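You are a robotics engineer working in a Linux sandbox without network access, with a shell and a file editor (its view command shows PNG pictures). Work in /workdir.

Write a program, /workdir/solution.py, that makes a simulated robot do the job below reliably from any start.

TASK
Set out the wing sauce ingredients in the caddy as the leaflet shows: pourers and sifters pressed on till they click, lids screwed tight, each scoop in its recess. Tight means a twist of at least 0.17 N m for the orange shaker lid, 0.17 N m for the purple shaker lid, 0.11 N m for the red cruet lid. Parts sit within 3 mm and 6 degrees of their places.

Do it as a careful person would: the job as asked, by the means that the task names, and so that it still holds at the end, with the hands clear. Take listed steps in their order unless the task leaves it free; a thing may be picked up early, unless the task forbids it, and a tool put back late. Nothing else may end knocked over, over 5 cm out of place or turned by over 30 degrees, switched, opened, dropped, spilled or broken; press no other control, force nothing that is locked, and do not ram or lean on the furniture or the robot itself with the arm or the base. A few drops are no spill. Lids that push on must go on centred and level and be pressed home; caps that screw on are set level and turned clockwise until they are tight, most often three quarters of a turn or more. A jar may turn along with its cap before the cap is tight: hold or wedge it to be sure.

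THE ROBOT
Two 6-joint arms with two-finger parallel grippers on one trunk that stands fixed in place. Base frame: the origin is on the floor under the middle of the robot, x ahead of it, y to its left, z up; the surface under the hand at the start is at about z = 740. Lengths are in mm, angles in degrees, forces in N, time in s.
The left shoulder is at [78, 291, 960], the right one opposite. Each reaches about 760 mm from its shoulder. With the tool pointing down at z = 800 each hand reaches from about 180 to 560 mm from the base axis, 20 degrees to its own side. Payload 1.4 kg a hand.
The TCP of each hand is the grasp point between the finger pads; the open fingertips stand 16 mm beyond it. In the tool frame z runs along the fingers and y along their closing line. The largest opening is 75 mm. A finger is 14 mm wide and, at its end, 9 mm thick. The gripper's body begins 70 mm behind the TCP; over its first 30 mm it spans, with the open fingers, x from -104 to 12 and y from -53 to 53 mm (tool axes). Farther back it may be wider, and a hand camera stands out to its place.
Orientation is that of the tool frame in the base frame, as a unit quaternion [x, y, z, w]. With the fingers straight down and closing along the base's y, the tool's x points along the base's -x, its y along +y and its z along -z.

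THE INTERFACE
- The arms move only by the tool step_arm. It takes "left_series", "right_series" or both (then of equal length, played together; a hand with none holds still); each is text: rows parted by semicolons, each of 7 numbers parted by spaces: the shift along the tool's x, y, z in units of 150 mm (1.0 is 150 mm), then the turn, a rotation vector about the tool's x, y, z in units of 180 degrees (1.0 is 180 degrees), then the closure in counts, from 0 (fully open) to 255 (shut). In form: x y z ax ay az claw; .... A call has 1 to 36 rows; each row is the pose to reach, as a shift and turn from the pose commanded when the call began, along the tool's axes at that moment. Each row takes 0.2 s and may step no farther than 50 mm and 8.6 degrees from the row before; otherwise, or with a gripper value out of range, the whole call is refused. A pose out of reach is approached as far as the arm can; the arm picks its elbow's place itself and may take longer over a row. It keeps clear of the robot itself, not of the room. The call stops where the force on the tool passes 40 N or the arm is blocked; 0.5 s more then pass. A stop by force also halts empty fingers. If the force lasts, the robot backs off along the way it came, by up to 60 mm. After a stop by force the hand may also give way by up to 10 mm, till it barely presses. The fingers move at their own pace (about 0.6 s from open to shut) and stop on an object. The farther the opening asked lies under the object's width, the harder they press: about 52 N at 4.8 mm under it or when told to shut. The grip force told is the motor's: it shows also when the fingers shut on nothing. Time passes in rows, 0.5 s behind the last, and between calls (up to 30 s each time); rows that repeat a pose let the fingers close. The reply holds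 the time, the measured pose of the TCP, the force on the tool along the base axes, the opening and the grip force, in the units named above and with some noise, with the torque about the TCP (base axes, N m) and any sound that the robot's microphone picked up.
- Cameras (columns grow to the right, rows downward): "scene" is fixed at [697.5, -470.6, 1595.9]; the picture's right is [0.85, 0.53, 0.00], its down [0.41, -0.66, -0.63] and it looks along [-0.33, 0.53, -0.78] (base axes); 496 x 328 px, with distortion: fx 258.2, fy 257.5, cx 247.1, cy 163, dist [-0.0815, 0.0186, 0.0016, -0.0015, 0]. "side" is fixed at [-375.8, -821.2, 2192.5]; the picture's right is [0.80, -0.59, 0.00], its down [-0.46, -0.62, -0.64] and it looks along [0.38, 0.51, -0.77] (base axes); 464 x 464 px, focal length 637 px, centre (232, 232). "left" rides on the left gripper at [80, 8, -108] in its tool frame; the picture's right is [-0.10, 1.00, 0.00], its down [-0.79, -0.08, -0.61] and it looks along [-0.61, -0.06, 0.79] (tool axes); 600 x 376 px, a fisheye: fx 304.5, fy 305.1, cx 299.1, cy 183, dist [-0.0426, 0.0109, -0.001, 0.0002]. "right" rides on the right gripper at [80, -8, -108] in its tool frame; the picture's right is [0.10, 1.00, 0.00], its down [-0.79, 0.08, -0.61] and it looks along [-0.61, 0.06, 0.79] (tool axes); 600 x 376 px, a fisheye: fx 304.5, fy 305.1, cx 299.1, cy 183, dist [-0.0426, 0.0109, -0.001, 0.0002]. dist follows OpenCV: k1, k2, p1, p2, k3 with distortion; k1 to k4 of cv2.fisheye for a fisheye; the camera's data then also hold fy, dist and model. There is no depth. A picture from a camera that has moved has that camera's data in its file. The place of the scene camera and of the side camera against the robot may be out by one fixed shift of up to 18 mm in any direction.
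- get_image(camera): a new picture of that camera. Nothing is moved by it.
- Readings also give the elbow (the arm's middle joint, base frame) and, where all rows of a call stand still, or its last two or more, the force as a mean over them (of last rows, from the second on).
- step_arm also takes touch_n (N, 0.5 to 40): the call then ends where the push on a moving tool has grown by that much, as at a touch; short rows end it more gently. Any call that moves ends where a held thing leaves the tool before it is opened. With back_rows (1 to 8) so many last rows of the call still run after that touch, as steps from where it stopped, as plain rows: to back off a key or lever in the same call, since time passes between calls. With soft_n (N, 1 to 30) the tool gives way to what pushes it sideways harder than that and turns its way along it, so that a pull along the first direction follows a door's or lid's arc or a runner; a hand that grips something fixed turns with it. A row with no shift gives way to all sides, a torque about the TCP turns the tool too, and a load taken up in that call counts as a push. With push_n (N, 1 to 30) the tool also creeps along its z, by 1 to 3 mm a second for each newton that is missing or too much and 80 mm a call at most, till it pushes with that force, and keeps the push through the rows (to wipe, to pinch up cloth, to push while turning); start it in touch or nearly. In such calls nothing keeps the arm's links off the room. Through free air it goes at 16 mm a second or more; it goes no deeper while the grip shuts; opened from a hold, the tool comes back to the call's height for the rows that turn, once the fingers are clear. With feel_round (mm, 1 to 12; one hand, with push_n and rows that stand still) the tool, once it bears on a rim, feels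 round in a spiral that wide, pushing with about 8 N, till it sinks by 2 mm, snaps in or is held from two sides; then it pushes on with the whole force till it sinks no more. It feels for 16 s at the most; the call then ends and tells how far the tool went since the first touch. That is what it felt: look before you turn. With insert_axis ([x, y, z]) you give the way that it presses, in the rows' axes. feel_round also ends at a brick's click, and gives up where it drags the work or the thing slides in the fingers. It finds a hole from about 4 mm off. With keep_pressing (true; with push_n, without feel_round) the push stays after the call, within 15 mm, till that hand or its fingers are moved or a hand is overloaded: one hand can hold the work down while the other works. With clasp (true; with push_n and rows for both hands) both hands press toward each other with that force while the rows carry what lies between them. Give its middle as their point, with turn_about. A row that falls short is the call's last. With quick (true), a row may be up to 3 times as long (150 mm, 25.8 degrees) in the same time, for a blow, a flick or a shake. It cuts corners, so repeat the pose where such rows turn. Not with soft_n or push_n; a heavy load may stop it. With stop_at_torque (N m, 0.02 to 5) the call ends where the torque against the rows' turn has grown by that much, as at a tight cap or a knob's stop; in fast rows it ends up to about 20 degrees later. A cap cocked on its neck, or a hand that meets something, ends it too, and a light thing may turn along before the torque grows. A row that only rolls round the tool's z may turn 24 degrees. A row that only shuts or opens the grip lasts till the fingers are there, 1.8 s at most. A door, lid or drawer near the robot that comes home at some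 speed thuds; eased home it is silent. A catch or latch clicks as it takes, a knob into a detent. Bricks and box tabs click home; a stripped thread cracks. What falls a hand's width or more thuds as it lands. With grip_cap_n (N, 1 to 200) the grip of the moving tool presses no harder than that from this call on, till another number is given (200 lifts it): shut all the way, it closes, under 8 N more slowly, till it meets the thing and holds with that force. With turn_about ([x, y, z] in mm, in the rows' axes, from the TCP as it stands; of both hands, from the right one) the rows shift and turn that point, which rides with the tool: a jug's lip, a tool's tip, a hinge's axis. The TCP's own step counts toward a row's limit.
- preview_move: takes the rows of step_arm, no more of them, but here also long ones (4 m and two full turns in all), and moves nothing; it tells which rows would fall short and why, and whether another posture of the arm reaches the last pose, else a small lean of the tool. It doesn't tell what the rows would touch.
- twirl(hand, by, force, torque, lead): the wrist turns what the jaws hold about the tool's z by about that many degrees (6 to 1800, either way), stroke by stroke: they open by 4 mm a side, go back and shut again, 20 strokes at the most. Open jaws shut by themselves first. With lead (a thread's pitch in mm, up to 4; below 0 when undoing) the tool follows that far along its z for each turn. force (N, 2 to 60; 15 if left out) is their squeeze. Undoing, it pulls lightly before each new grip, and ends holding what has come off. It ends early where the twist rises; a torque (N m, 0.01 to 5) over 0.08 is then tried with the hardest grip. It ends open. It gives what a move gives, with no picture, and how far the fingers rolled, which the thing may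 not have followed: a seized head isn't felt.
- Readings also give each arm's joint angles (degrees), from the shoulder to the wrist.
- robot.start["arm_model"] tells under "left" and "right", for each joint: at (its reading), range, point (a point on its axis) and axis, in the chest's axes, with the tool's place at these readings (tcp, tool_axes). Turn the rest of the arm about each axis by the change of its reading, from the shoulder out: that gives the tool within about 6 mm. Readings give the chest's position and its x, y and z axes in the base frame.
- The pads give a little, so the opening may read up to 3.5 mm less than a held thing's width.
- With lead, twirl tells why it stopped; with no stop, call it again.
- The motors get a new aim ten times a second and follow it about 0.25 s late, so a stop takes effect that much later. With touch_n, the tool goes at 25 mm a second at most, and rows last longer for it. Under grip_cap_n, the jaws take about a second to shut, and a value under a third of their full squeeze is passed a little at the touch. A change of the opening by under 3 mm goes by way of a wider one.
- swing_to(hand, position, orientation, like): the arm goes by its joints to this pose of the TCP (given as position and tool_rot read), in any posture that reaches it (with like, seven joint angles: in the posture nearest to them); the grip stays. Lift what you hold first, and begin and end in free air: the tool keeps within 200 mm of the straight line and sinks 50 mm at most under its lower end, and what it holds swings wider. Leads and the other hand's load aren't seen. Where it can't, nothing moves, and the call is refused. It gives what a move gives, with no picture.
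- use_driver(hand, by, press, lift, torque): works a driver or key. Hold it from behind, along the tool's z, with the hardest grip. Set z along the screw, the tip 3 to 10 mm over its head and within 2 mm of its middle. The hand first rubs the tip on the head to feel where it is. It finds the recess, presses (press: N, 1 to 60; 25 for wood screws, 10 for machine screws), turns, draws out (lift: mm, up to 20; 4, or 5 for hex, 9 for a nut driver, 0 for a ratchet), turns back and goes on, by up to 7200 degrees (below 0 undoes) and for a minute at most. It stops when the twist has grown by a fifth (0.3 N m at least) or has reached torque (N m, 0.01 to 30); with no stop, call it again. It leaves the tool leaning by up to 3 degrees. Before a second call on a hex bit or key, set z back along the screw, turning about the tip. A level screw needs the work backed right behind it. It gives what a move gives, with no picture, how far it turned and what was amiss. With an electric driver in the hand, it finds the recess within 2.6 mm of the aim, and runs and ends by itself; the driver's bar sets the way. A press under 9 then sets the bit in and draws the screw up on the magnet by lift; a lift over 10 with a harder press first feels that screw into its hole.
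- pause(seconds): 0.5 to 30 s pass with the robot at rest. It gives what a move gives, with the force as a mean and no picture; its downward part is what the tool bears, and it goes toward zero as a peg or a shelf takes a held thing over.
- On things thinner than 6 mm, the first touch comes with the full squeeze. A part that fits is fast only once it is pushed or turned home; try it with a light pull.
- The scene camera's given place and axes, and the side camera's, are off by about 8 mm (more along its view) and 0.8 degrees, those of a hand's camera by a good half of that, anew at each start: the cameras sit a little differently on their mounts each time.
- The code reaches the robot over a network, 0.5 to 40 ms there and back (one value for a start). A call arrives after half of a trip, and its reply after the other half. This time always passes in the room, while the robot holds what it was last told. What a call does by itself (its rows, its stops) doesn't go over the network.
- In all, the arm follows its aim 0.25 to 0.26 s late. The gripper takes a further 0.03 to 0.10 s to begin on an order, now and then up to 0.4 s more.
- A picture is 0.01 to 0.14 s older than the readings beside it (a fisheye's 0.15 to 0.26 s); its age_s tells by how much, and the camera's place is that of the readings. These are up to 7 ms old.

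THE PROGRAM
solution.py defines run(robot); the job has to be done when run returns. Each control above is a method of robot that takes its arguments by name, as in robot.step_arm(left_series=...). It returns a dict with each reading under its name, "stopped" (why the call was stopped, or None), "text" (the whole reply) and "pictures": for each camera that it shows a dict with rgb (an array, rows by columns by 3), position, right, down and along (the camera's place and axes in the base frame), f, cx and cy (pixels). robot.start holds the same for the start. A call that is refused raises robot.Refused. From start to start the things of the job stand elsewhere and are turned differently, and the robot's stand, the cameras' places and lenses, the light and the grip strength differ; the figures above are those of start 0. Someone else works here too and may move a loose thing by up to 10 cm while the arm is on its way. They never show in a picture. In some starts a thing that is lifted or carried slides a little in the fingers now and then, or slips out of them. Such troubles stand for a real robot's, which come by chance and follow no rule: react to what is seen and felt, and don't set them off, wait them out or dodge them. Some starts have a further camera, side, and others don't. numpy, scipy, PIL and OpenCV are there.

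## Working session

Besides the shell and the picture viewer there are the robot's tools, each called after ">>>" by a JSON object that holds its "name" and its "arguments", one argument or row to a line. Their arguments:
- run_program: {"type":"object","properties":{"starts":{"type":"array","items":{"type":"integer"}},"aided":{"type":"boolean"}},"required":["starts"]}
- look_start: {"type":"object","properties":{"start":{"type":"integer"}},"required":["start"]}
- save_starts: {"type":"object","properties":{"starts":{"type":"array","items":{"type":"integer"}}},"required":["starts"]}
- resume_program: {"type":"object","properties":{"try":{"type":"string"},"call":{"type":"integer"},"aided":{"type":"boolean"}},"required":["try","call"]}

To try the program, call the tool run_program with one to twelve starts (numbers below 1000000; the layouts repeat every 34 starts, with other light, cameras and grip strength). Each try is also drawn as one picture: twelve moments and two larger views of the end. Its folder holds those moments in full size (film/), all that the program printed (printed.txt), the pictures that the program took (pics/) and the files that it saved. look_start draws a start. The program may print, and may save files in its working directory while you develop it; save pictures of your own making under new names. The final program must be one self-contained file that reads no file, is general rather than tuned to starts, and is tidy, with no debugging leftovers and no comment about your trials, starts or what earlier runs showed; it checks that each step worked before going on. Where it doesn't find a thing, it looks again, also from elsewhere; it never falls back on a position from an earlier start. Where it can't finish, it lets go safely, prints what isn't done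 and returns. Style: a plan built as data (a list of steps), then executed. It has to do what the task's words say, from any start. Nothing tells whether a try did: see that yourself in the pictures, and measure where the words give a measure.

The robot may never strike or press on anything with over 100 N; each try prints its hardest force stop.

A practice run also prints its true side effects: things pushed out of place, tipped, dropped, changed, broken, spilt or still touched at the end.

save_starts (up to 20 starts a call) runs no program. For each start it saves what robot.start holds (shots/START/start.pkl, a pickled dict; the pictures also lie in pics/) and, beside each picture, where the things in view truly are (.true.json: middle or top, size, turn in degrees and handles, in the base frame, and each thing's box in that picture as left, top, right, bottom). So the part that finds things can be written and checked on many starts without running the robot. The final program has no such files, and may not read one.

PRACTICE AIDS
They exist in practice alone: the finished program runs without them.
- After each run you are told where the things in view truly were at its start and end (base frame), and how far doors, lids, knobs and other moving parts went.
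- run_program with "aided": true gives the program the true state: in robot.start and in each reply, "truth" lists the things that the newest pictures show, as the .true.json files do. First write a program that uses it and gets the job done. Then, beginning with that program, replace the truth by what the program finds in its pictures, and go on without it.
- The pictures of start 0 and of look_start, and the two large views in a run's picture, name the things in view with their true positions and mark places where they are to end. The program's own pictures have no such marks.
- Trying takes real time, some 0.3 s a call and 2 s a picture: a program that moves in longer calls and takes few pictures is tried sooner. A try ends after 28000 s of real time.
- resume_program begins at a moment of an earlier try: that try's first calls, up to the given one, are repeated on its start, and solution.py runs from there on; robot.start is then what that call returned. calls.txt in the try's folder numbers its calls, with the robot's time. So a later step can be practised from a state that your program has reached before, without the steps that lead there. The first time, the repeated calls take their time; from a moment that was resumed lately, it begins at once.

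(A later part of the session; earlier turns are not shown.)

```bash
cd /workdir; cat src/08_holds.py src/09_handling.py
```

```text
# ---------------------------------------------------------------------------- choosing holds

TILTS = np.array([-20, -10, 0, 10, 20, 26, 32, 37, 41, 45, 48, 52, 57, 62, 67])
SIGHT_BALLS = np.array([[80 * part, 0, 9 - 117 * part, 10 - 6 * part] for part in (0.25, 0.4, 0.55, 0.7)])
DETOUR, HOPELESS = 2.5, 15.0


def grip_pose(point, heading, tilt):
    """The tool with its pads round the upright through a point, and its fingertips level with that point."""
    tool, lean = tool_pose(np.zeros(3), heading, tilt), np.radians(tilt)
    tool[..., :3, 3] = point + 7 * (np.cos(lean) + np.abs(np.sin(lean)))[..., None] * UP - apply(tool, GRIP_POINT)
    return tool


def least_gap(balls, obstacles):
    return min((block.distance(apply(inverse(frame), balls[:, :3])) - balls[:, 3]).min() for frame, block in obstacles)


@lru_cache(maxsize=None)
class Holds:
    """Every way to hold a thing, as tool poses in its frame. Holds that its symmetry makes alike share a group."""

    def __init__(self, kind):
        rows = np.array([(*point, width, tilt, heading) for point, width, headings in kind.grips
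                         for tilt in TILTS for heading in headings or range(0, 360, 10)], float)
        tools = grip_pose(rows[:, :3], rows[:, 5], rows[:, 4])
        fits = [least_gap(hand_balls(width + 1.2), [(inverse(tool), block) for block in kind.solids]) > -0.3
                for tool, width in zip(tools, rows[:, 3])]
        rows, self.tools = rows[fits], tools[fits]
        self.points, self.widths = rows[:, :3], rows[:, 3]
        self.openings = self.widths + (16 if kind.family == "bottle" else 11)
        self.rises = kind.top - self.points[:, 2] + 25
        self.costs = 1.2 * (self.widths > self.widths.min())
        self.groups = np.unique(np.c_[rows[:, :5], rows[:, 5] % (kind.period or 1)], axis=0, return_inverse=True)[1].ravel()

    def leg(self, taking, leaving):
        """The cost of each hold (last axis) for taking the thing up at one place and leaving it at another."""
        best = np.full((self.groups.max() + 1,) + leaving.shape[:-1], np.inf)
        np.minimum.at(best, self.groups, leaving.T)
        return taking + best[self.groups].T


def strain(room, hand, tools, openings, skip, exacting=False, slack=0.0):
    """How awkward each tool pose is; infinite where the arm can't take it, even with this much slack."""
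    reach = np.minimum(reach_margin(hand, tools), reach_margin(hand, raised(tools, 50)))
    costs, openings = np.full(len(tools), np.inf), np.broadcast_to(openings, len(tools))
    for opening in np.unique(openings[reach > -3.5 - slack]):
        chosen = (reach > -3.5 - slack) & (openings == opening)
        able, balls = tools[chosen], hand_balls(opening)
        tips = np.median(apply(able, balls[:2, :3])[..., 2].min(1)) - balls[0, 3]
        steps = [(frame, block) for frame, block in room.floors() if frame[2, 3] + block.high > tips + 5]
        gap = np.minimum(clearance(hand, able, balls, room.walls(skip) + steps, 25.0),
                         clearance(hand, able, BODY_BALLS, room.floors(), 25.0) + 2)
        body = body_clearance(room.calibration, hand, able, opening)
        sight = clearance(hand, able, SIGHT_BALLS, room.things(skip) + [(room.caddy, CADDY_BLOCKS[1])], 0.0)
        heading, tilt = stance_of(hand, able)[:, 3:].T
        costs[chosen] = (np.where(np.minimum(gap - 1, body + 8) > -slack, 50 / (np.maximum(gap, 0) + 2) ** 2, np.inf)
                         + 2 * (np.maximum(15 - body, 0) / 15) ** 2 + 1.5 * np.clip(-sight / 8, 0, 1)
                         + (np.maximum(6 - reach[chosen], 0) / 8) ** 2 + 0.3 * (heading / 90) ** 2
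                         + (1.5 if exacting else 0.6) * ((tilt - 8) / 45) ** 2)
    for barred in (tool for barred_hand, tool in room.barred if barred_hand == hand):
        costs += 2 * np.exp(-(((tools - barred)[:, :3] / [0.6, 0.6, 0.6, 80]) ** 2).sum((1, 2)))
    return costs


def hold_costs(room, name, frame, exacting=False, hands=SIDE):
    """For each hand, the cost of each hold on a thing that stands at this frame; exacting where it has to fit there."""
    holds, skip = Holds(KINDS[name]), [name] + room.stack(frame)
    return np.array([strain(room, hand, frame @ holds.tools, holds.openings, skip, exacting)
                     + holds.costs * (5 if exacting else 1) for hand in hands])


def free_spots(room, name, rng, for_long=False):
    """Frames at which a thing can wait: on the deck, on the trays, or where another one stood."""
    kind, walls = KINDS[name], room.walls([name]) + [(shift(20, 0, 0), ROBOT_BLOCKS[0])]
    recesses = [(room.caddy, block) for block in RECESSES]
    feet = np.vstack([replace(block, high=-1).outline(8)[0] for block in kind.solids if block.low == 0])
    areas = [apply(room.caddy, rng.uniform([-140, -70, 0], [140, -10, 0], (250, 3)))]
    if for_long and kind.family == "scoop":
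        areas = [[]]
    areas += [apply(tray, rng.uniform([-130, -90, 0], [130, 90, 0], (60, 3))) for tray in room.trays]
    if kind.family != "scoop" and room.vacated:
        areas.append(np.array(room.vacated))
    spots = []
    for places, most in zip(areas, (20, 10, 10, 6)):
        found = []
        for place in places:
            frame = pose(rz(rng.uniform(0, kind.period)), [*place[:2], room.level(place)])
            under = apply(frame, feet)
            if (len(found) < most and (room.level(under) == frame[2, 3]).all()
                    and least_gap(np.c_[under, np.zeros(len(under))], recesses) > 4
                    and least_gap(block_balls(kind.solids, frame), walls) > 10):
                found.append(frame)
        spots += found
    return spots


def choose_way(room, name, leaving, rng, later=None):
    """The cheapest (cost, hand, spot) to get a thing to where its holds cost this much.

    spot is where it has to be set down on the way, or None. With later, it waits there till the room is like that.
    """
    holds, taking = Holds(KINDS[name]), hold_costs(room, name, room.frames()[name])
    direct = holds.leg(taking, leaving).min(1) + (np.inf if later else 0)
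    best = direct.min(), list(SIDE)[direct.argmin()], None
    for bearable in (2, 4, 6):
        for spot in free_spots(room, name, rng, later is not None) if best[0] > DETOUR + bearable else ():
            there = hold_costs(room, name, spot)
            first = holds.leg(taking, there).min(1)
            if first.min() + DETOUR < best[0]:
                cost = first.min() + DETOUR + holds.leg(hold_costs(later, name, spot) if later else there, leaving).min()
                if cost < best[0]:
                    best = cost, list(SIDE)[first.argmin()], spot
    return best


def choose_strokes(room, name):
    """The cheapest (cost, hand, tilt, first heading, last heading) for turning a seated lid clockwise."""
    kind, frame = KINDS[name], room.frames()[name]
    point, best = apply(frame, kind.grips[0][0]), (np.inf,)
    for hand in SIDE:
        headings = bearing(hand, point) + np.arange(-100, 101, 5)
        tools = grip_pose(point, *np.meshgrid(headings, TILTS))
        costs = strain(room, hand, tools.reshape(-1, 4, 4), kind.grips[0][1] + 11, room.stack(frame), True)
        for span in (20, 30, 40, 60, 80, 100, 120):
            worst = sliding_window_view(costs.reshape(len(TILTS), -1), span // 5 + 1, 1).max(-1) + 80 / span
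            row, column = np.unravel_index(worst.argmin(), worst.shape)
            best = min(best, (worst.min(), hand, TILTS[row], headings[column] + span, headings[column]))
    if not np.isfinite(best[0]):
        raise Setback("no hand can turn it")
    return best
# ---------------------------------------------------------------------------- handling


def review(crew, name):
    """Finds a thing again from close by, and what stands round it; gives its track."""
    room, shot, before = crew.room, crew.look(), crew.room.frames()[name]
    lean = 2.5 if KINDS[name].family == "scoop" else 0.3
    track = Track(name, before, (3.5, 2.5, lean, 3))
    if not crew.see(shot, track, pose(), (8, 4, 4 if name in room.seated else lean, 8)):
        room.lose(name, before[:3, 3])
        raise Setback("it is not where it was")
    offset = (track.frame - before)[:3, 3] * [1, 1, 0]
    for other, frame in list(room.loose.items()):
        if other != name and norm((frame - before)[:3, 3]) < 170:
            neighbour = Track(other, shift(*offset / 2) @ frame, (3.5, 1, 0.3, 2))
            if crew.see(shot, neighbour, raised(pose(), track.frame[2, 3] - before[2, 3])) and neighbour.shown > 0.5:
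                room.put(other, neighbour.frame)
    for index, tray in enumerate(room.trays):
        if TRAY_RIM.distance(apply(inverse(tray), before[:3, 3])) < 120:
            expected = inverse(shot.camera) @ shift(*offset[:2] / 2, track.frame[2, 3] - before[2, 3]) @ tray
            fit = locate(shot, tray_edges, expected, np.array([3.5, 3.5, 1, 0.2, 0.2, 0.7]), room.cover(shot))
            if fit.support > 0.6 and fit.seen > 0.1:
                room.trays[index] = pose(rz(yaw_of(shot.camera @ fit.frame)), [*apply(shot.camera, fit.frame[:3, 3])[:2], TABLE_Z])
    if name in room.loose:
        room.put(name, track.frame)
    return track


def close_on(crew, track, tool_at, rise, width):
    """Lowers the open hand from over a thing, looks once more and grips it; tool_at gives the pose for its frame."""
    arm = crew.arm
    arm.settle(raised(tool_at(track.frame), rise - 14), 1.6, tries=3)
    arm.slide(raised(tool_at(track.frame), 5), 60)
    if not crew.see(arm.look(), track, pose(), (3, 2, 1, 3)) and track.shown > 0.3:
        crew.room.lose(track.kind.name, track.frame[:3, 3])
        raise Setback("it is no longer under the hand")
    tool = tool_at(track.frame)
    arm.settle(raised(tool, 4), 1.2, tries=3)
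    for _ in range(2):
        if arm.tool[2, 3] > tool[2, 3] + 1.2:
            arm.bear(tool, 0)
    if arm.tool[2, 3] > tool[2, 3] + 3.5:
        raise Setback("a finger stands on something")
    arm.grip(0)
    if not -5 < arm.opening - width < 2.5:
        raise Setback("the grip missed")


def take(crew, name, hand, leaving):
    """Lifts a thing by a hold that suits the place it goes to, where its holds cost this much."""
    room, holds, arm, chosen = crew.room, Holds(KINDS[name]), crew.use(hand), None
    for _ in range(3):
        frame = room.frames()[name]
        costs = holds.leg(hold_costs(room, name, frame, hands=[hand])[0], leaving)
        if not np.isfinite(costs.min()):
            raise Setback("no hold is free")
        if chosen is not None and costs[chosen] < costs.min() + 0.5:
            break
        chosen = costs.argmin()
        arm.aim_fingers(holds.openings[chosen])
        crew.go(arm, raised(frame @ holds.tools[chosen], holds.rises[chosen]))
        track = review(crew, name)

    def tool_at(seen):
        level = room.stand(track.kind, seen)
        level[:3, 3] += apply(seen, holds.points[chosen]) - apply(level, holds.points[chosen])
        return level @ holds.tools[chosen]
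    close_on(crew, track, tool_at, holds.rises[chosen], holds.widths[chosen])
    track.frame = inverse(arm.tool) @ track.frame
    track.frame[1, 3] -= apply(track.frame, holds.points[chosen])[1]
    track.covariance += track.spread((0.5, 0.3, 0.3, 2))
    crew.see(arm.look(), track, arm.tool, (2, 2, 2, 4))
    track.width, track.opening, track.rise = arm.opening, holds.openings[chosen], holds.rises[chosen]
    track.origin, track.setbacks, crew.held, arm.weight = room.loose.get(name), 0, track, track.kind.weight
    if track.origin is not None:
        room.vacated.append(track.origin[:3, 3])
    room.forget(name)
    arm.slide(raised(arm.tool, 35), 70)
    check_hold(crew)


def check_hold(crew):
    if abs(crew.arm.opening - crew.held.width) > 4:
        raise Setback("it slipped out of the fingers")


class Placing:
    """Sets the held thing on a seat (caddy's frame), into which it sinks by entry from the rim."""

    def __init__(self, crew, seat, entry=0.0, host=""):
        self.crew, self.arm, self.held, self.room = crew, crew.arm, crew.held, crew.room
        self.entry, self.host = entry, host
        seats = seat @ pose(rz(np.arange(0, 360, self.held.kind.period or 5)))
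        costs = strain(self.room, self.arm.hand, self.room.caddy @ seats @ inverse(self.held.frame), self.held.opening,
                       self.room.stack(self.room.caddy @ seat), slack=3.0)
        self.seat, self.possible = seats[costs.argmin()], np.isfinite(costs.min())

    def tool(self, height):
        return raised(self.room.caddy @ self.seat, height) @ inverse(self.held.frame)

    @property
    def offset(self):
        """The held thing's twist from its seat."""
        return twist(inverse(self.room.caddy @ self.seat) @ self.arm.tool @ self.held.frame)

    def look(self, host):
        check_hold(self.crew)
        shot = self.crew.look()
        self.crew.see(shot, self.held, self.arm.tool, self.held.sliding())
        if host and self.crew.see(shot, host, self.room.caddy):
            self.seat = shift(*(host.frame[:2, 3] - self.seat[:2, 3]), 0) @ self.seat

    def approach(self):
        host = self.host and Track(self.host, self.room.seated[self.host], (0.8, 0.1, 0.1, 1))
        self.crew.go(self.arm, self.tool(self.entry + 35))
        self.look(host)
        self.arm.slide(self.tool(self.entry + 10), 60)
        self.look(host)
        if self.entry:
            self.arm.settle(self.tool(self.entry + 4), 0.7, self.held.frame[:3, 3])

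    def descend(self):
        """Goes down till the thing bears on something; gives its height over the seat."""
        aim = self.offset[2]
        while self.offset[2] - aim < 3.6 and aim > -14:
            aim = max(aim - 5, self.offset[2] - 6)
            self.arm.bear(self.tool(aim), 0)
            check_hold(self.crew)
        return self.offset[2]

    def sink(self):
        """Down to the seat; where the thing stops on the rim, it is rubbed round to find the way in."""
        deep = np.clip(0.45 * self.entry, 2.5, 6)
        for radius in (5, 8):
            height = self.descend()
            if height < deep or "snap" in self.arm.heard:
                return
            self.arm.stir(self.tool(height - 2), radius, 2.0)
        if self.descend() > deep + 1 and "snap" not in self.arm.heard:
            raise Setback("it does not go in")

    def press(self):
        height, strength = self.offset[2], self.arm.strength()
        for push in np.minimum([4, 7, 9, 11, 13, 15, 17, 20], strength):
            if "snap" in self.arm.heard or not self.arm.bear(self.tool(min(height, 1) - 1), push):
                break
        self.arm.bear(self.tool(min(height, 0)), 0)

    def let_go(self):
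        """Opens the hand and lifts it clear; gives where the thing is in the caddy's frame."""
        arm, held = self.arm, self.held
        arm.weight = 0.0
        arm.bear(self.tool(self.offset[2] - 0.5), 0)
        frame = inverse(self.room.caddy) @ arm.tool @ held.frame
        arm.grip(held.opening)
        self.crew.held = None
        return frame

    def withdraw(self):
        self.arm.slide(raised(self.arm.tool, self.held.rise), 70)


def set_down(crew, spot):
    """Sets the held thing down on a flat spot."""
    placing = Placing(crew, inverse(crew.room.caddy) @ spot)
    if not placing.possible:
        raise Setback("the hand can't set it down")
    placing.approach()
    if placing.descend() > 9:
        raise Setback("something is in the way")
    crew.room.put(placing.held.kind.name, crew.room.caddy @ placing.let_go())
    placing.withdraw()


def put_away(crew):
    """Sets down whatever is held, where it came from or on any free spot."""
    if crew.held is None:
        return
    origins = [] if crew.held.origin is None else [crew.held.origin]
    for spot in origins + free_spots(crew.room, crew.held.kind.name, crew.rng):
        try:
            if Placing(crew, inverse(crew.room.caddy) @ spot).possible:
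                set_down(crew, spot)
        except Setback:
            recover(crew)
        if crew.held is None:
            return
    raise Setback("there is no place to set it down")


def move_on(crew, name, leaving, later=None):
    """Takes a thing up, or one leg nearer to where its holds cost this much; tells whether it is still held."""
    if name not in crew.room.frames():
        crew.search(name)
    cost, hand, spot = choose_way(crew.room, name, leaving, crew.rng, later)
    if not np.isfinite(cost):
        raise Setback("no hand can bring it there")
    costs = leaving if spot is None else hold_costs(crew.room, name, spot)
    take(crew, name, hand, costs[list(SIDE).index(hand)])
    if spot is not None:
        set_down(crew, spot)
    return spot is None


def bring(crew, step):
    """Fetches the step's thing and lowers it to its seat; gives the placing, with the thing still held."""
    room = crew.room
    for _ in range(4):
        seat = step.seat(room.seated)
        if crew.held or move_on(crew, step.name, hold_costs(room, step.name, room.caddy @ seat, step.exacting)):
            placing = Placing(crew, seat, step.entry, step.host)
            if not placing.possible:
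                crew.held.setbacks += 1
                raise Setback("the hold does not suit the seat")
            placing.approach()
            crew.arm.heard = ""
            placing.sink()
            return placing
    raise Setback("it does not get to its seat")


def leave(crew, step, placing):
    """Lets go of a thing on its seat and looks at it; tells how far its feet are off, or None if it does not show."""
    frame, seat = placing.let_go(), placing.seat
    crew.room.seated[step.name] = seat
    placing.withdraw()
    track = Track(step.name, pose(rz(yaw_of(frame)), seat[:3, 3]), (1, 0.5, 0.3, 2))
    if not crew.see(crew.look(), track, crew.room.caddy, (3, 4, 3, 3)):
        if track.shown > 0.6 and track.support < 0.4:
            crew.room.lose(step.name, apply(crew.room.caddy, seat[:3, 3]))
            raise Setback("it is not on its seat")
        return None
    feet = np.array([[block.x, block.y, 0] for block in track.kind.solids if block.low == 0])
    miss = norm(apply(track.frame, feet) - apply(seat, feet)).max()
    crew.room.seated[step.name] = track.frame if miss > 3.5 else pose(rz(yaw_of(track.frame)), [*track.frame[:2, 3], seat[2, 3]])
    return miss


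def set_in(crew, step):
    """A bottle into its well, or a scoop into its recess."""
    miss = leave(crew, step, bring(crew, step))
    if miss is not None and miss > (8 if KINDS[step.name].family == "bottle" else 3.5):
        raise Setback("it does not sit right")


def press_on(crew, step):
    """A pourer or a sifter onto its bottle, till it clicks."""
    placing = bring(crew, step)
    placing.press()
    leave(crew, step, placing)
    if "snap" not in crew.arm.heard:
        raise Setback("it does not click")


def screw_on(crew, step):
    """A lid onto its bottle, and tight."""
    if crew.held is not None or step.name not in crew.room.seated:
        leave(crew, step, bring(crew, step))
    tighten(crew, step)


def tighten(crew, step):
    """Turns a lid stroke by stroke about its upright till the twist is well over the one asked for."""
    room, (point, width, _) = crew.room, KINDS[step.name].grips[0]
    _, hand, tilt, first, last = choose_strokes(room, step.name)
    arm, rise = crew.use(hand), KINDS[step.name].top - point[2] + 25
    arm.aim_fingers(width + 11)
    crew.go(arm, raised(grip_pose(apply(room.frames()[step.name], point), first, tilt), rise))
    track = review(crew, step.name)
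    close_on(crew, track, lambda frame: grip_pose(apply(frame, point), first, tilt), rise, width)
    axis, turned = apply(track.frame, point), 0.0

    def tool(heading):
        return grip_pose(axis - UP * min(turned / 120, 4), heading, tilt)
    while turned < 1100:
        heading, twists = first, [0.0]
        while heading > last and np.mean(twists[-2:]) < 2.2 * step.twist and twists[-1] < 3 * step.twist:
            stride = min(12 if max(twists[-2:]) < 0.085 else 3, heading - last)
            heading, turned = heading - stride, turned + stride
            if not arm.bear(tool(heading), 2, 60):
                raise Setback(arm.stop)
            twists.append(arm.moment[2])
        heading = heading_of(arm.tool)
        if twists[-1] > 2.2 * step.twist:
            break
        arm.bear(tool(heading), 0)
        arm.grip(width + 11)
        arm.move(tool(np.linspace(heading, heading + wrap(first - heading), 25)[1:]), 150)
        arm.settle(tool(first), 1.3, tries=3)
        arm.grip(0)
        if not -5 < arm.opening - width < 2.5:
            raise Setback("the grip missed")
    else:
        raise Setback("it does not get tight")
    arm.bear(tool(heading), 0)
    arm.bear(tool(heading_of(arm.tool) + 4.5), 0)
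    arm.grip(width + 11)
    arm.slide(raised(arm.tool, rise), 70)


def recover(crew):
    """After a setback: sees whether the hand still holds its thing, and takes it clear."""
    arm = crew.arm
    if crew.held is not None and abs(arm.opening - crew.held.width) > 4:
        crew.room.lose(crew.held.kind.name, apply(arm.tool, crew.held.frame[:3, 3]))
        crew.held, crew.goal, arm.weight = None, None, 0.0
    if crew.held is None and arm.closure == 255:
        arm.grip(arm.opening + 11)
    if body_clearance(crew.calibration, arm.hand, arm.tool[None], arm.opening)[0] < 10:
        ways = ((25, 0, 30), (30, 0, 0), (0, 0, 20))
    else:
        ways = ((0, 0, 40), (0, 0, 20), 30 * unit(shoulder(arm.hand) - arm.tool[:3, 3]))
    for way in ways:
        try:
            return arm.slide(shift(*way) @ arm.tool, 60)
        except Setback:
            continue
```

```bash
cd /workdir; cat src/10_plan.py src/02t_things.py
```

```text
# ---------------------------------------------------------------------------- the plan


@dataclass(frozen=True)
class Step:
    """Seats a thing at a place in its host's frame (the caddy's, without a host).

    Stages keep the leaflet's order; within one, the order is free. entry is the way from the rim
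    down to the seat, twist the least that a lid has to be tightened with, in N m.
    """
    stage: int
    action: object
    name: str
    place: tuple
    entry: float
    host: str = ""
    twist: float = 0.0

    @property
    def exacting(self):
        """Whether the thing has to be held quite true to go onto its seat."""
        return KINDS[self.name].family != "bottle"

    def seat(self, seated):
        return (seated[self.host] if self.host else pose()) @ shift(*self.place)


PLAN = [
    Step(1, set_in, "soy cruet", (COLUMNS[0], WELL_Y, 10), 23.8),
    Step(1, set_in, "vinegar cruet", (COLUMNS[1], WELL_Y, 10), 23.8),
    Step(1, set_in, "ginger shaker", (COLUMNS[2], WELL_Y, 10), 23.8),
    Step(1, set_in, "garlic shaker", (COLUMNS[3], WELL_Y, 10), 23.8),
    Step(1, set_in, "maple cruet", (COLUMNS[4], WELL_Y, 10), 23.8),
    Step(2, press_on, "blue pourer", (0, 0, 111.5), 10.5, "soy cruet"),
    Step(2, press_on, "beige pourer", (0, 0, 115.5), 10.5, "vinegar cruet"),
    Step(3, press_on, "yellow sifter", (0, 0, 81.3), 6.7, "ginger shaker"),
    Step(3, press_on, "white sifter", (0, 0, 87.3), 6.7, "garlic shaker"),
    Step(4, screw_on, "red cruet lid", (0, 0, 116.4), 11.6, "maple cruet", 0.11),
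    Step(4, screw_on, "purple shaker lid", (0, 0, -3.3), 12.4, "white sifter", 0.17),
    Step(4, screw_on, "orange shaker lid", (0, 0, -3.3), 12.4, "yellow sifter", 0.17),
    Step(5, set_in, "half tablespoon scoop", (COLUMNS[1], BOWL_Y, 13), 5),
    Step(5, set_in, "half teaspoon scoop", (COLUMNS[2], BOWL_Y, 13), 5),
    Step(5, set_in, "teaspoon scoop", (COLUMNS[3], BOWL_Y, 13), 5),
    Step(5, set_in, "tablespoon scoop", (COLUMNS[4], BOWL_Y, 13), 5),
]


def seats_of(steps):
    """Where these steps' things end, in the caddy's frame."""
    seats = {}
    for step in PLAN:
        seats[step.name] = step.seat(seats)
    return {step.name: seats[step.name] for step in steps}


def effort(room, step):
    """What it takes to grip a step's thing where it is, and to hold it at its seat; HOPELESS at the most."""
    here, seat = room.frames().get(step.name), room.caddy @ seats_of(PLAN)[step.name]
    return np.minimum([HOPELESS if here is None else hold_costs(room, step.name, here).min(),
                       hold_costs(room, step.name, seat, step.exacting).min()], HOPELESS)


def most_urgent(room, steps):
    """The step that would suffer most, or gain least, by waiting for the others."""
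    def regret(step):
        later = room.imagine(seats_of([other for other in steps if other is not step]))
        return (effort(later, step) - effort(room, step)).sum()
    return max(steps, key=regret) if len(steps) > 1 else steps[0]


def at_its_turn(room, step):
    """The room as it will be when a step's stage begins."""
    return room.imagine(seats_of([other for other in PLAN if other.stage < step.stage]))


def arrange(room):
    """The plan for this room: only where the bottles would bar a recess do the scoops behind them go first."""
    efforts = {step: (effort(room, step)[1], effort(at_its_turn(room, step), step)[1])
               for step in PLAN if KINDS[step.name].family == "scoop"}
    if not any(now < later == HOPELESS for now, later in efforts.values()):
        return list(PLAN)
    early = [step for step, (now, later) in efforts.items() if later > now + DETOUR]
    return [replace(step, stage=0) for step in early] + [step for step in PLAN if step not in early]


def bring_forward(crew, step):
    """Moves a thing to where it can wait, if the things of earlier stages would shut it in."""
    room, later = crew.room, at_its_turn(crew.room, step)
    put_away(crew)
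    if step.name in room.loose and effort(later, step)[0] > effort(room, step)[0] + DETOUR:
        move_on(crew, step.name, hold_costs(later, step.name, room.caddy @ seats_of(PLAN)[step.name], True), later)


def persist(crew, action, step, tries):
    """Tries an action till it works, keeping away from the poses that failed; tells whether it did."""
    crew.room.barred.clear()
    for _ in range(tries):
        try:
            if crew.caddy_lost or (crew.held is not None and crew.held.setbacks > 1):
                put_away(crew)
            if crew.caddy_lost:
                crew.refind_caddy()
            action(crew, step)
            return True
        except Setback as setback:
            print(f"{step.name}: {setback}")
            recover(crew)
            if crew.goal is not None:
                crew.room.barred.append(crew.goal)
            if crew.held is not None:
                crew.held.setbacks += 1
    put_away(crew)
    return False


def work(crew, left):
    """Carries out the steps in left, and takes those that are done off that list."""
    for stage in sorted({step.stage for step in left}):
        done = set(KINDS) - {step.name for step in left}
        steps = [step for step in left if step.stage == stage and (not step.host or step.host in done)]
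        while steps:
            step = most_urgent(crew.room, steps)
            steps.remove(step)
            if persist(crew, step.action, step, 7):
                left.remove(step)


def carry_out(robot, crew, left):
    try:
        if not crew.surveyed:
            crew.survey()
            left[:] = arrange(crew.room)
        for step in left:
            if step.stage > 1 and not crew.room.seated:
                persist(crew, bring_forward, step, 3)
        work(crew, left)
        work(crew, left)
        for hand in SIDE:
            crew.park(hand)
    except (Setback, robot.Refused) as trouble:
        print(f"Stopping: {trouble}")
    print("Not done: " + ", ".join(step.name for step in left) if left else "The caddy is set out.")


def run(robot):
    carry_out(robot, Crew(robot), list(PLAN))
# ---------------------------------------------------------------------------- things


@dataclass(frozen=True)
class Kind:
    """What is known of a thing beforehand. Its frame has its origin under its upright axis.

    drawn lists blocks, the one of its colour first, each with the weights of its rim, its sides and its foot.
    colour is a logarithm, taken against the caddy's bamboo. grips lists places to hold it by, each as
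    (point under the fingertips, width, headings); period is the turn after which it looks the same.
    """
    name: str
    family: str
    colour: tuple
    drawn: tuple
    solids: tuple
    grips: tuple
    period: float = 0.0
    weight: float = 0.0

    @property
    def top(self):
        return max(block.high for block in self.solids)

    def edges(self, eye):
        parts = []
        for block, rim, sides, foot in self.drawn:
            around = 4 * int(np.clip((block.width + block.depth) / 7, 3, 11))
            upward = int(np.clip((block.high - block.low) / 4 + 1, 2, 10))
            parts += [block.rim(around, weight=rim), block.limbs(upward, eye, weight=sides),
                      block.foot(around, eye, weight=foot)]
        edges = Edges.join(parts)
        edges = edges[edges.weight > 0]
        for block in self.solids if self.family in ("pourer", "scoop") else ():
            edges = edges[~block.crosses(eye, edges.places, -0.7)]
        return edges

    def rims(self, only_round):
        return Edges.join([block.rim(40, weight=rim) for block, rim, _, _ in self.drawn
                           if rim == 1 and (block.depth == 2 * block.corner or not only_round)])


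def cruet(name, colour, weight, side, corner, neck, heights):
    fill, shoulder_z, neck_z, top = heights
    drawn = ((square(side - 3.6, corner - 1.8, 5, fill), 1, 1, 0.6), (disc(neck, neck_z, top - 0.7), 1, 1, 1),
             (disc(neck - 4.5, 0, top), 0.4, 0, 0))
    solids = (square(side, corner, 0, shoulder_z), disc(neck, shoulder_z, neck_z, taper=(neck - side) / 2),
              disc(neck, neck_z, top))
    return Kind(name, "bottle", colour, drawn, solids, (((0, 0, neck_z + 2), neck, None),),
                0 if 2 * corner == side else 90, weight)


def shaker(name, colour, weight, side, mouth, fill, top):
    ring = disc(mouth + 6.5, top - 15.6, top - 7.6)
    drawn = ((square(side - 4.3, 0.235 * side - 2, 7, fill), 1, 1, 0.6), (disc(mouth, top - 8, top - 0.5), 1, 1, 0),
             (disc(mouth - 3, 0, top + 1), 0.6, 0, 0), (ring, 0.5, 1, 1))
    solids = (square(side, 9, 0, top - 22), ring, disc(mouth, 0, top))
    return Kind(name, "bottle", colour, drawn, solids, (((0, 0, top - 14), ring.width, None),), 90, weight)


def pourer(name, colour, size):
    collar, spout, lip = disc(size, 0, 13.8), disc(11.9, 14, 27, taper=-1.8), disc(13.9, 27.5, 29)
    drawn = ((collar, 1, 1, 1), (spout, 0, 1, 0), (lip, 1, 0, 0), (disc(10.3, 0, 29), 1, 0, 0))
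    return Kind(name, "pourer", colour, drawn, (collar, disc(13, 14, 29)), (((0, 0, 2.5), size, None),))


def cap(name, family, colour, size, top, grip_low):
    body = disc(size, 0, top)
    return Kind(name, family, colour, ((body, 1, 1, 1),), (body,), (((0, 0, grip_low), size, None),))


def scoop(name, size, top):
    bowl, peg = disc(size, 0, top, taper=2.8), disc(8.2, 0, 10, y=FOOT_Y - BOWL_Y)
    start, end = size / 2 + 9.2, 102.3
    handle = Block(13, end - start, 4, 10.3, 15.1, y=-(end + start) / 2)
    neck = Block(9, 12, 0, top - 4, top - 0.5, y=-size / 2 - 5)
    grips = tuple(((0, -along, 7.0), 13, (90, -90)) for along in (start + 9, start + 24, 76))
    slanted = tuple(90 + lean + back for lean in (-45, -30, -15, 0, 15, 30, 45) for back in (0, 180))
    return Kind(name, "scoop", (-2.45, -2.1, -0.9), ((bowl, 1, 1, 1), (handle, 1, 0, 1), (peg, 0, 1, 0.6)),
                (bowl, handle, peg, neck), grips + (((0, 0, top - 5), size, slanted),), 360)


KINDS = {kind.name: kind for kind in (
    cruet("soy cruet", (-0.95, -0.75, -0.25), 2.2, 41, 20.5, 19.0, (77.5, 84, 100.2, 122)),
    cruet("vinegar cruet", (0.27, 0.5, 0.8), 2.5, 46.2, 23.1, 24.7, (77.7, 84, 100.4, 126)),
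    cruet("maple cruet", (0.0, -0.2, -0.22), 3.7, 44.4, 9.8, 22.9, (85.3, 92, 108, 128)),
    shaker("ginger shaker", (-0.03, 0.1, 0.27), 1.5, 41.8, 28.4, 62.0, 88),
    shaker("garlic shaker", (0.13, 0.4, 0.82), 1.8, 50.9, 36.2, 68.4, 94),
    pourer("blue pourer", (-1.7, -0.9, 0.1), 25.3), pourer("beige pourer", (0.0, 0.1, 0.35), 31.5),
    cap("yellow sifter", "sifter", (0.1, 0.2, -0.4), 34.6, 8.6, 1.5),
    cap("white sifter", "sifter", (0.2, 0.4, 0.9), 42.6, 8.6, 1.5),
    cap("red cruet lid", "lid", (0.0, -1.0, -0.5), 30.2, 17.0, 4),
    cap("orange shaker lid", "lid", (0.1, -0.2, -0.9), 42.3, 19.3, 5),
    cap("purple shaker lid", "lid", (-0.5, -0.6, 0.5), 50.4, 19.3, 5),
    scoop("half teaspoon scoop", 22.2, 11.8), scoop("teaspoon scoop", 27.7, 13.0),
    scoop("half tablespoon scoop", 31.6, 15.0), scoop("tablespoon scoop", 39.6, 19.0))}

TRAY_RIM, TRAY_FLOOR = Block(320, 240, 16, 0, 12, wall=3), Block(320, 240, 16, 0, 4)
CARD_LEAN, CARD_WIDTH, CARD_HEIGHT = 29.5, 425.0, 304.0
BLUER = (-0.3, 0.3, 1)


def tray_edges(eye):
    return TRAY_RIM.rim(140, BLUER)


def leaflet_edges(eye):
    """The leaflet's frame has its origin in the middle of its foot, and x toward its back."""
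    part, slope, sideways = np.linspace(0.03, 0.97, 30)[:, None], ry(CARD_LEAN) @ UP, np.array([0, 1.0, 0])
    return Edges.join([Edges.of((part - 0.5) * CARD_WIDTH * sideways, sideways, slope, BLUER)]
                      + [Edges.of(side * CARD_WIDTH / 2 * sideways + part * CARD_HEIGHT * slope, slope, -side * sideways)
                         for side in (-1, 1)])
```

```bash
cd /workdir; cat src/00_geometry.py src/01_vision.py
```

```text
"""Sets out the wing sauce caddy as its leaflet shows.

Both arms are first calibrated against the caddy with their hand cameras. Every thing is then
found in the pictures by fitting a model of its edges, and the steps of PLAN are carried out,
each one checked and tried again where it did not work. Lengths are in mm, angles in degrees.
"""
from copy import copy
from dataclasses import dataclass, replace
from functools import lru_cache

import cv2
import numpy as np
from numpy.lib.stride_tricks import sliding_window_view
from scipy.fft import fft2, ifft2, next_fast_len
from scipy.optimize import linear_sum_assignment
from scipy.sparse.csgraph import dijkstra
from scipy.spatial.transform import Rotation

# ---------------------------------------------------------------------------- geometry

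TABLE_Z = 740.0
UP = np.array([0.0, 0.0, 1.0])


def axis_turn(axis, angle):
    """Rotation about x (0), y (1) or z (2); takes arrays of angles too."""
    a = np.radians(angle)
    i, j = (axis + 1) % 3, (axis + 2) % 3
    rot = np.zeros(np.shape(a) + (3, 3))
    rot[..., axis, axis] = 1
    rot[..., i, i] = rot[..., j, j] = np.cos(a)
    rot[..., j, i] = np.sin(a)
    rot[..., i, j] = -np.sin(a)
    return rot


def rx(angle):
    return axis_turn(0, angle)


def ry(angle):
    return axis_turn(1, angle)


def rz(angle):
    return axis_turn(2, angle)


def turn(vector):
    vector = np.asarray(vector, float)
    flat = Rotation.from_rotvec(np.radians(vector.reshape(-1, 3))).as_matrix()
    return flat.reshape(vector.shape[:-1] + (3, 3))


def turn_vector(rot):
    flat = Rotation.from_matrix(rot.reshape(-1, 3, 3)).as_rotvec(degrees=True)
    return flat.reshape(rot.shape[:-2] + (3,))


def pose(rot=np.eye(3), place=(0.0, 0.0, 0.0)):
    place = np.asarray(place, float)
    out = np.zeros(np.broadcast_shapes(rot.shape[:-2], place.shape[:-1]) + (4, 4))
    out[..., :3, :3], out[..., :3, 3], out[..., 3, 3] = rot, place, 1
    return out


def shift(x, y, z):
    return pose(place=(x, y, z))


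def raised(frame, height):
    return shift(0, 0, height) @ frame


def rotate(rot, vector):
    return (rot @ np.asarray(vector, float)[..., None])[..., 0]


def inverse(frame):
    back = np.swapaxes(frame[..., :3, :3], -1, -2)
    return pose(back, -rotate(back, frame[..., :3, 3]))


def apply(frame, points):
    """Points (n x 3, or one) seen through a frame, or through each of many frames."""
    points = np.asarray(points, float)
    if points.ndim == 1:
        return frame[..., :3, :3] @ points + frame[..., :3, 3]
    return points @ np.swapaxes(frame[..., :3, :3], -1, -2) + frame[..., None, :3, 3]


def twist(frame):
    return np.concatenate([frame[..., :3, 3], turn_vector(frame[..., :3, :3])], -1)


def from_twist(six):
    six = np.asarray(six, float)
    return pose(turn(six[..., 3:]), six[..., :3])


def norm(vector):
    return np.linalg.norm(vector, axis=-1)


def unit(vector):
    return vector / (norm(vector)[..., None] + 1e-12)


def wrap(angle, period=360.0):
    return (angle + period / 2) % period - period / 2


def yaw_of(frame):
    return np.degrees(np.arctan2(frame[..., 1, 0] - frame[..., 0, 1], frame[..., 0, 0] + frame[..., 1, 1]))


def lean_of(frame):
    return np.degrees(np.arccos(np.clip(frame[..., 2, 2], -1, 1)))


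def upright(frame):
    return pose(rz(yaw_of(frame)), frame[..., :3, 3])


def between(start, end, count):
    """Poses on the straight way from start (left out) to end."""
    part = np.arange(1, count + 1)[:, None] / count
    swing = turn_vector(start[:3, :3].T @ end[:3, :3])
    return pose(start[:3, :3] @ turn(part * swing), start[:3, 3] + part * (end[:3, 3] - start[:3, 3]))


# ---------------------------------------------------------------------------- kinematics

SIDE = {"left": 1.0, "right": -1.0}
DOWN = np.diag([-1.0, 1.0, -1.0])
JOINT_LOW = np.array([-148.0, -88.0, 2.0, -88.0, 2.0, -118.0])
JOINT_HIGH = np.array([173.0, 118.0, 175.0, 88.0, 178.0, 118.0])
UPPER_ARM, FOREARM, WRIST, HAND = (0, 0, 264.0), (245.0, 0, 60.0), (0, 0, -74.0), (-44.0, 0, -166.3)


def shoulder(hand):
    return np.array([60.0, 300.0 * SIDE[hand], 960.0])


def forward(hand, q):
    """Tool pose at these joint angles, and the places of shoulder, elbow and both wrist joints."""
    q, side = np.asarray(q, float), SIDE[hand]
    rot = rz(-side * q[..., 0])
    chain = [shoulder(hand) + rot @ [20.0, 0, 0]]
    for angle, link in ((q[..., 1], UPPER_ARM), (q[..., 2] - 90, FOREARM), (q[..., 3] - 90, WRIST)):
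        rot = rot @ ry(angle)
        chain.append(chain[-1] + rot @ link)
    rot = rot @ rx(side * (q[..., 4] - 90)) @ rz(side * q[..., 5])
    return pose(rot @ DOWN, chain[-1] + rot @ HAND), np.stack(chain, -2)


def joints_for(hand, tool):
    """Joint angles of a tool pose with the elbow up; NaN where it is too far."""
    side = SIDE[hand]
    wrist = apply(tool, HAND) - shoulder(hand)
    pan = np.degrees(np.arctan2(wrist[..., 1], wrist[..., 0]))
    rot = rz(-pan) @ tool[..., :3, :3] @ DOWN
    pitch = np.arctan2(rot[..., 0, 2], rot[..., 2, 2])
    out = np.hypot(wrist[..., 0], wrist[..., 1]) - 20 - WRIST[2] * np.sin(pitch)
    up = wrist[..., 2] - WRIST[2] * np.cos(pitch)
    upper, fore = UPPER_ARM[2], np.hypot(FOREARM[0], FOREARM[2])
    cosine = (out ** 2 + up ** 2 - upper ** 2 - fore ** 2) / (2 * upper * fore)
    bend = np.arccos(np.where(np.abs(cosine) <= 1.02, np.clip(cosine, -1, 1), np.nan))
    lift = np.degrees(np.arctan2(out, up) - np.arctan2(fore * np.sin(bend), upper + fore * np.cos(bend)))
    elbow = np.degrees(bend + np.arctan2(FOREARM[2], FOREARM[0]))
    sideways = -np.degrees(np.arcsin(np.clip(rot[..., 1, 2], -1, 1)))
    roll = np.degrees(np.arctan2(rot[..., 1, 0], rot[..., 1, 1]))
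    return np.stack([-side * pan, lift, elbow, np.degrees(pitch) + 180 - lift - elbow,
                     90 + side * sideways, side * roll], -1)


def tool_pose(place, heading, tilt):
    """The tool with a level closing line, its fingers leaning by tilt toward the heading."""
    return pose(rz(heading) @ ry(-np.asarray(tilt, float)) @ DOWN, place)


def bearing(hand, place):
    away = np.asarray(place)[..., :2] - shoulder(hand)[:2]
    return np.degrees(np.arctan2(away[..., 1], away[..., 0]))


def nominal_mount(hand):
    """Where a hand's camera is said to be, in the tool's frame."""
    side = SIDE[hand]
    return pose(rz(5.61 * side) @ ry(-37.74) @ rz(90), (79.7, 7.8 * side, -108.3))

# ---------------------------------------------------------------------------- pictures


def sample(image, uv, mode=cv2.INTER_LINEAR):
    """Image values at the pixel places uv (... x 2); zero outside."""
    flat = np.asarray(uv, np.float32).reshape(-1, 2)
    count = len(flat)
    flat = np.concatenate([flat, np.zeros((-count % 1024 or 1024 * (count == 0), 2), np.float32)])
    values = cv2.remap(image, flat.reshape(-1, 1024, 2), None, mode)
    return values.reshape((-1,) + image.shape[2:])[:count].reshape(np.shape(uv)[:-1] + image.shape[2:])


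class Shot:
    """One picture of a hand's fisheye camera."""

    def __init__(self, picture, hand, opening=75.0):
        self.hand, self.opening = hand, opening
        self.rgb = picture["rgb"].astype(np.float32)
        self.focal = np.array([picture["f"], picture["fy"]])
        self.centre = np.array([picture["cx"], picture["cy"]])
        self.dist = np.array(picture["dist"], float)
        axes = Rotation.from_matrix(np.array([picture[k] for k in ("right", "down", "along")], float).T)
        self.camera = pose(axes.as_matrix(), picture["position"])
        self.joints = joints_for(hand, self.camera @ inverse(nominal_mount(hand)))
        rows, columns = np.indices(self.rgb.shape[:2])
        self.lit = np.hypot(columns - self.centre[0], rows - self.centre[1]) < 1.02 * self.focal[0]
        self.lit[:2] = self.lit[-2:] = self.lit[:, :2] = self.lit[:, -2:] = False
        self.clear = self.lit.astype(np.uint8)

    def project(self, points):
        """Pixels of points given in the camera's frame."""
        radius = np.hypot(points[..., 0], points[..., 1]) + 1e-9
        angle = np.arctan2(radius, points[..., 2])
        bent = angle * (1 + np.polyval(np.r_[self.dist[::-1], 0], np.minimum(angle, 1.6) ** 2))
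        return points[..., :2] * (bent / radius)[..., None] * self.focal + self.centre

    def rays(self, uv):
        flat = (np.asarray(uv, float) - self.centre) / self.focal
        angle = bent = norm(flat) + 1e-9
        for _ in range(6):
            angle = bent / (1 + np.polyval(np.r_[self.dist[::-1], 0], angle ** 2))
        return np.concatenate([flat * (np.sin(angle) / bent)[..., None], np.cos(angle)[..., None]], -1)

    def pixels(self, points):
        """Pixels of points given in the base frame."""
        return self.project((points - self.camera[:3, 3]) @ self.camera[:3, :3])

    def on_plane(self, uv, height):
        """Where the rays of these pixels meet a level plane."""
        rays = self.rays(uv) @ self.camera[:3, :3].T
        return self.camera[:3, 3] + rays * ((height - self.camera[2, 3]) / np.minimum(rays[..., 2], -1e-3))[..., None]

    def quality(self, points, cameras=None):
        """How well points on the table show, from this camera or from others like it; 1 is good."""
        cameras = self.camera if cameras is None else cameras
        seen = apply(inverse(cameras), points)
        clear = sample(cv2.erode(self.clear, np.ones((25, 25), np.uint8)), self.project(seen), cv2.INTER_NEAREST)
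        return 300.0 * clear * (cameras[..., 2, 3, None] - points[:, 2]) / norm(seen) ** 2


@lru_cache(maxsize=6)
def slopes(shot, blur):
    """Colour gradients along columns and rows, as parts of the local brightness."""
    soft = cv2.GaussianBlur(shot.rgb, (0, 0), blur)
    level = cv2.GaussianBlur(cv2.transform(shot.rgb, np.full((3, 3), 1 / 3)), (0, 0), blur + 1) + 25
    return [cv2.Sobel(soft, cv2.CV_32F, dx, 1 - dx, scale=(blur + 0.6) / 8) / level for dx in (1, 0)]


@dataclass
class Edges:
    """Sample points on a model's edges: place, direction, the way inward, colour step and weight."""
    places: np.ndarray
    along: np.ndarray
    inward: np.ndarray
    step: np.ndarray
    weight: np.ndarray

    def __getitem__(self, chosen):
        return Edges(*(column[chosen] for column in vars(self).values()))

    def __len__(self):
        return len(self.places)

    @staticmethod
    def of(places, along, inward, step=(0, 0, 0), weight=1.0):
        """A step of zero stands for any change of colour."""
        full = [np.broadcast_to(np.asarray(v, float), places.shape) for v in (along, inward, step)]
        return Edges(places, *full[:2], unit(full[2]), np.broadcast_to(weight, len(places)))

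    @staticmethod
    def join(parts):
        return Edges(*(np.concatenate(columns) for columns in zip(*(vars(p).values() for p in parts))))


@dataclass
class Fit:
    """A model's pose in the camera's frame and how well the picture bears it out."""
    frame: np.ndarray
    information: np.ndarray
    support: float
    seen: float
    surprise: float


def edge_pixels(shot, edges, frame):
    """Pixels of the edge points, their inward normals and how they move with the model's twist."""
    uv = shot.project(apply(frame, edges.places))
    tangent = shot.project(apply(frame, edges.places + 0.01 * edges.along)) - uv
    inward = shot.project(apply(frame, edges.places + 0.01 * edges.inward)) - uv
    normal = unit(tangent[:, ::-1] * [1, -1])
    normal *= np.where((normal * inward).sum(1) < 0, -1, 1)[:, None]
    moved = shot.project(apply(frame @ from_twist(0.01 * np.eye(6)), edges.places))
    return uv, normal, (moved - uv).transpose(1, 2, 0) / 0.01


def edge_strength(shot, blur, uv, normal, step):
    """How strongly the picture shows each edge (last but one axis of uv) at these pixels."""
    by_column, by_row = (sample(slope, uv) for slope in slopes(shot, blur))
    nx, ny = normal[:, :1].astype(np.float32), normal[:, 1:].astype(np.float32)
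    across, along = by_column * nx + by_row * ny, by_row * nx - by_column * ny
    size = np.sqrt(np.einsum("...k,...k->...", across, across))
    strength = np.where(step.any(1), np.einsum("...nk,nk->...n", across, step.astype(np.float32)), size)
    return np.maximum(strength - 0.5 * np.sqrt(np.einsum("...k,...k->...", along, along)), 0)


def nearest_edges(shot, uv, normal, step, reach):
    """Offsets along the normals to the best edge within reach, and the strengths there."""
    offsets = np.arange(-reach - 0.5, reach + 0.51, 0.5)
    strength = edge_strength(shot, 0.7, uv + offsets[:, None, None] * normal, normal, step)
    before, here, after = strength[:-2], strength[1:-1], strength[2:]
    peak = (here >= before) & (here > after)
    merit = peak * here / (here + EDGE_STRENGTH) * np.exp(-0.7 * (offsets[1:-1, None] / reach) ** 2)
    best, index = merit.argmax(0), np.arange(len(uv))
    found = merit[best, index] > 0
    offsets = offsets[1:-1][best]
    low, middle, high = edge_strength(shot, 0.7, uv + (offsets + [[-1], [0], [1]])[..., None] * normal, normal, step)
    fine = np.clip(0.5 * (low - high) / np.minimum(low - 2 * middle + high, -1e-6), -0.5, 0.5)
    return offsets + fine, here[best, index] * found


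EDGE_STRENGTH = 0.06


def search(shot, edges, frame, root, rng):
    """The twist, within the spread whose root is given, that lays the edges best on the picture's."""
    edges = edges[::1 + len(edges) // 160]
    uv, normal, motion = edge_pixels(shot, edges, frame)
    motion = (motion @ root).astype(np.float32)
    across = np.einsum("nd,ndk->nk", normal, motion)
    if np.sqrt((across ** 2).sum(1).mean()) < 0.7:
        return np.zeros(6)
    mean, spread, best = np.zeros(6), 1.2 * np.eye(6), np.zeros(6)
    for count in (1500, 700, 500, 400, 300):
        pixels = np.sqrt(((across @ spread) ** 2).sum(1).mean())
        blur = 0.7 if pixels < 3 else 1.5 if pixels < 9 else 2.5
        tries = np.vstack([best, mean + rng.standard_normal((count, 6)) @ spread.T]).astype(np.float32)
        at = (tries @ motion.reshape(-1, 6).T).reshape(len(tries), -1, 2) + uv.astype(np.float32)
        strength = edge_strength(shot, blur, at, normal, edges.step)
        shown = np.where(sample(shot.clear, at, cv2.INTER_NEAREST), strength / (strength + EDGE_STRENGTH), 0.25)
        merit = shown @ edges.weight / edges.weight.sum() - 0.004 * (tries ** 2).sum(1)
        order = np.argsort(-merit)[:count // 25]
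        best, mean = tries[order[0]], tries[order[:6]].mean(0)
        spread = np.linalg.cholesky(np.cov(tries[order].T) + 0.1 * spread @ spread.T)
        if pixels < 0.8:
            break
    return root @ best


def locate(shot, model, frame, sigma, hidden=None):
    """Fits a model, expected at frame (camera's frame) within sigma, to the edges in a picture.

    sigma holds six deviations (shift and turn in the model's axes) or their covariance. model
    gives its edges as seen from an eye; hidden tells which points (camera's frame) are covered.
    """
    covariance = np.diag(np.square(sigma)) if np.ndim(sigma) == 1 else sigma
    prior, root, expected = np.linalg.inv(covariance), np.linalg.cholesky(covariance), frame

    def in_view(at):
        edges = model(inverse(at)[:3, 3])
        points = apply(at, edges.places)
        clear = sample(shot.clear, shot.project(points), cv2.INTER_NEAREST) > 0
        if hidden is not None:
            clear &= ~hidden(points)
        return edges[clear], edges.weight[clear].sum() / max(edges.weight.sum(), 1e-9)

    for stage, reach in enumerate((None, 2.5, 2.0, 1.5, 1.5)):
        edges, seen = in_view(frame)
        if len(edges) < 10:
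            return Fit(expected, np.zeros((6, 6)), 0.0, 0.0, 0.0)
        if reach is None:
            frame = frame @ from_twist(search(shot, edges, frame, root, np.random.default_rng(stage)))
            continue
        uv, normal, motion = edge_pixels(shot, edges, frame)
        slope = np.einsum("nd,ndk->nk", normal, motion)
        offset, strength = nearest_edges(shot, uv, normal, edges.step, reach)
        trust = strength / (strength + EDGE_STRENGTH)
        away, change = twist(inverse(expected) @ frame), np.zeros(6)
        for scale in (reach / 2, 0.7, 0.5, 0.5):
            weight = 2.0 * edges.weight * trust ** 2 / (1 + ((offset - slope @ change) / scale) ** 2)
            information = slope.T @ (slope * weight[:, None])
            change = np.linalg.solve(information + prior, slope.T @ (weight * offset) - prior @ away)
        frame = frame @ from_twist(change)
    agrees = np.minimum(2 * trust, 1) * np.exp(-0.5 * ((offset - slope @ change) / 0.8) ** 2)
    away = twist(inverse(expected) @ frame)
    return Fit(frame, information, float(agrees @ edges.weight / edges.weight.sum()), float(seen),
               float(np.sqrt(away @ prior @ away)))


class Grid:
    """A level raster over the table; its rows go with x, its columns with y."""

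    def __init__(self, low, high, pitch):
        self.low, self.pitch = np.array(low, float), pitch
        self.shape = tuple(next_fast_len(int(size)) * 4 for size in np.ceil((high - self.low) / pitch / 4))
        self.xy = self.low + pitch * np.stack(np.indices(self.shape), -1)

    def view(self, shot, height):
        """The picture as it lies on the plane at this height, and where it shows that plane."""
        coarse = self.xy[::4, ::4] + 1.5 * self.pitch
        uv = shot.pixels(np.concatenate([coarse, np.full(coarse.shape[:2] + (1,), height)], -1))
        uv = cv2.resize(uv.astype(np.float32), self.shape[::-1])
        return cv2.remap(shot.rgb, uv, None, cv2.INTER_LINEAR), cv2.remap(shot.clear, uv, None, cv2.INTER_NEAREST)

    def peaks(self, score, apart, count):
        """Cells of the highest scores, each the best within some distance."""
        size = 2 * int(apart / self.pitch) + 1
        cells = np.argwhere((score >= cv2.dilate(score, np.ones((size, size), np.uint8))) & (score > 0))
        return [tuple(cell) for cell in cells[np.argsort(-score[tuple(cells.T)])[:count]]]


def edge_field(colours, clear, blur):
    """Edges as complex numbers: twice their direction, and a size that saturates."""
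    soft, total = cv2.GaussianBlur(colours, (0, 0), 0.7), np.ones((1, 3))
    level = cv2.GaussianBlur(cv2.transform(colours, total / 3), (0, 0), 2) + 25
    down, across = cv2.Sobel(soft, cv2.CV_32F, 0, 1), cv2.Sobel(soft, cv2.CV_32F, 1, 0)
    real, imaginary = cv2.transform(down * down - across * across, total), cv2.transform(2 * down * across, total)
    scale = cv2.erode(clear, np.ones((5, 5), np.uint8)) / (np.hypot(real, imaginary) + (8 * EDGE_STRENGTH * level) ** 2)
    return cv2.GaussianBlur(real * scale, (0, 0), blur) + 1j * cv2.GaussianBlur(imaginary * scale, (0, 0), blur)


def sweep(shot, edges, grid, height, yaws, blur, count, favour=1.0):
    """The likeliest (score, frame) for a model of level edges that stands on a plane."""
    levels = np.unique(edges.places[:, 2])
    spectra = [fft2(edge_field(*grid.view(shot, height + level), blur)) for level in levels]
    scores = []
    for yaw in yaws:
        cells = np.round(edges.places @ rz(yaw).T / grid.pitch).astype(int)[:, :2] % grid.shape
        inward = edges.inward @ rz(yaw).T
        phase, total = edges.weight * (inward[:, 0] + 1j * inward[:, 1]) ** 2, 0
        for level, spectrum in zip(levels, spectra):
            pattern, chosen = np.zeros(grid.shape, np.complex64), edges.places[:, 2] == level
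            np.add.at(pattern, tuple(cells[chosen].T), phase[chosen])
            total = total + spectrum * fft2(pattern).conj()
        scores.append(ifft2(total).real / edges.weight.sum())
    score, turned = np.max(scores, 0) * favour, np.argmax(scores, 0)
    return [(score[cell], pose(rz(yaws[turned[cell]]), np.r_[grid.xy[cell], height]))
            for cell in grid.peaks(score, 12, count)]
```

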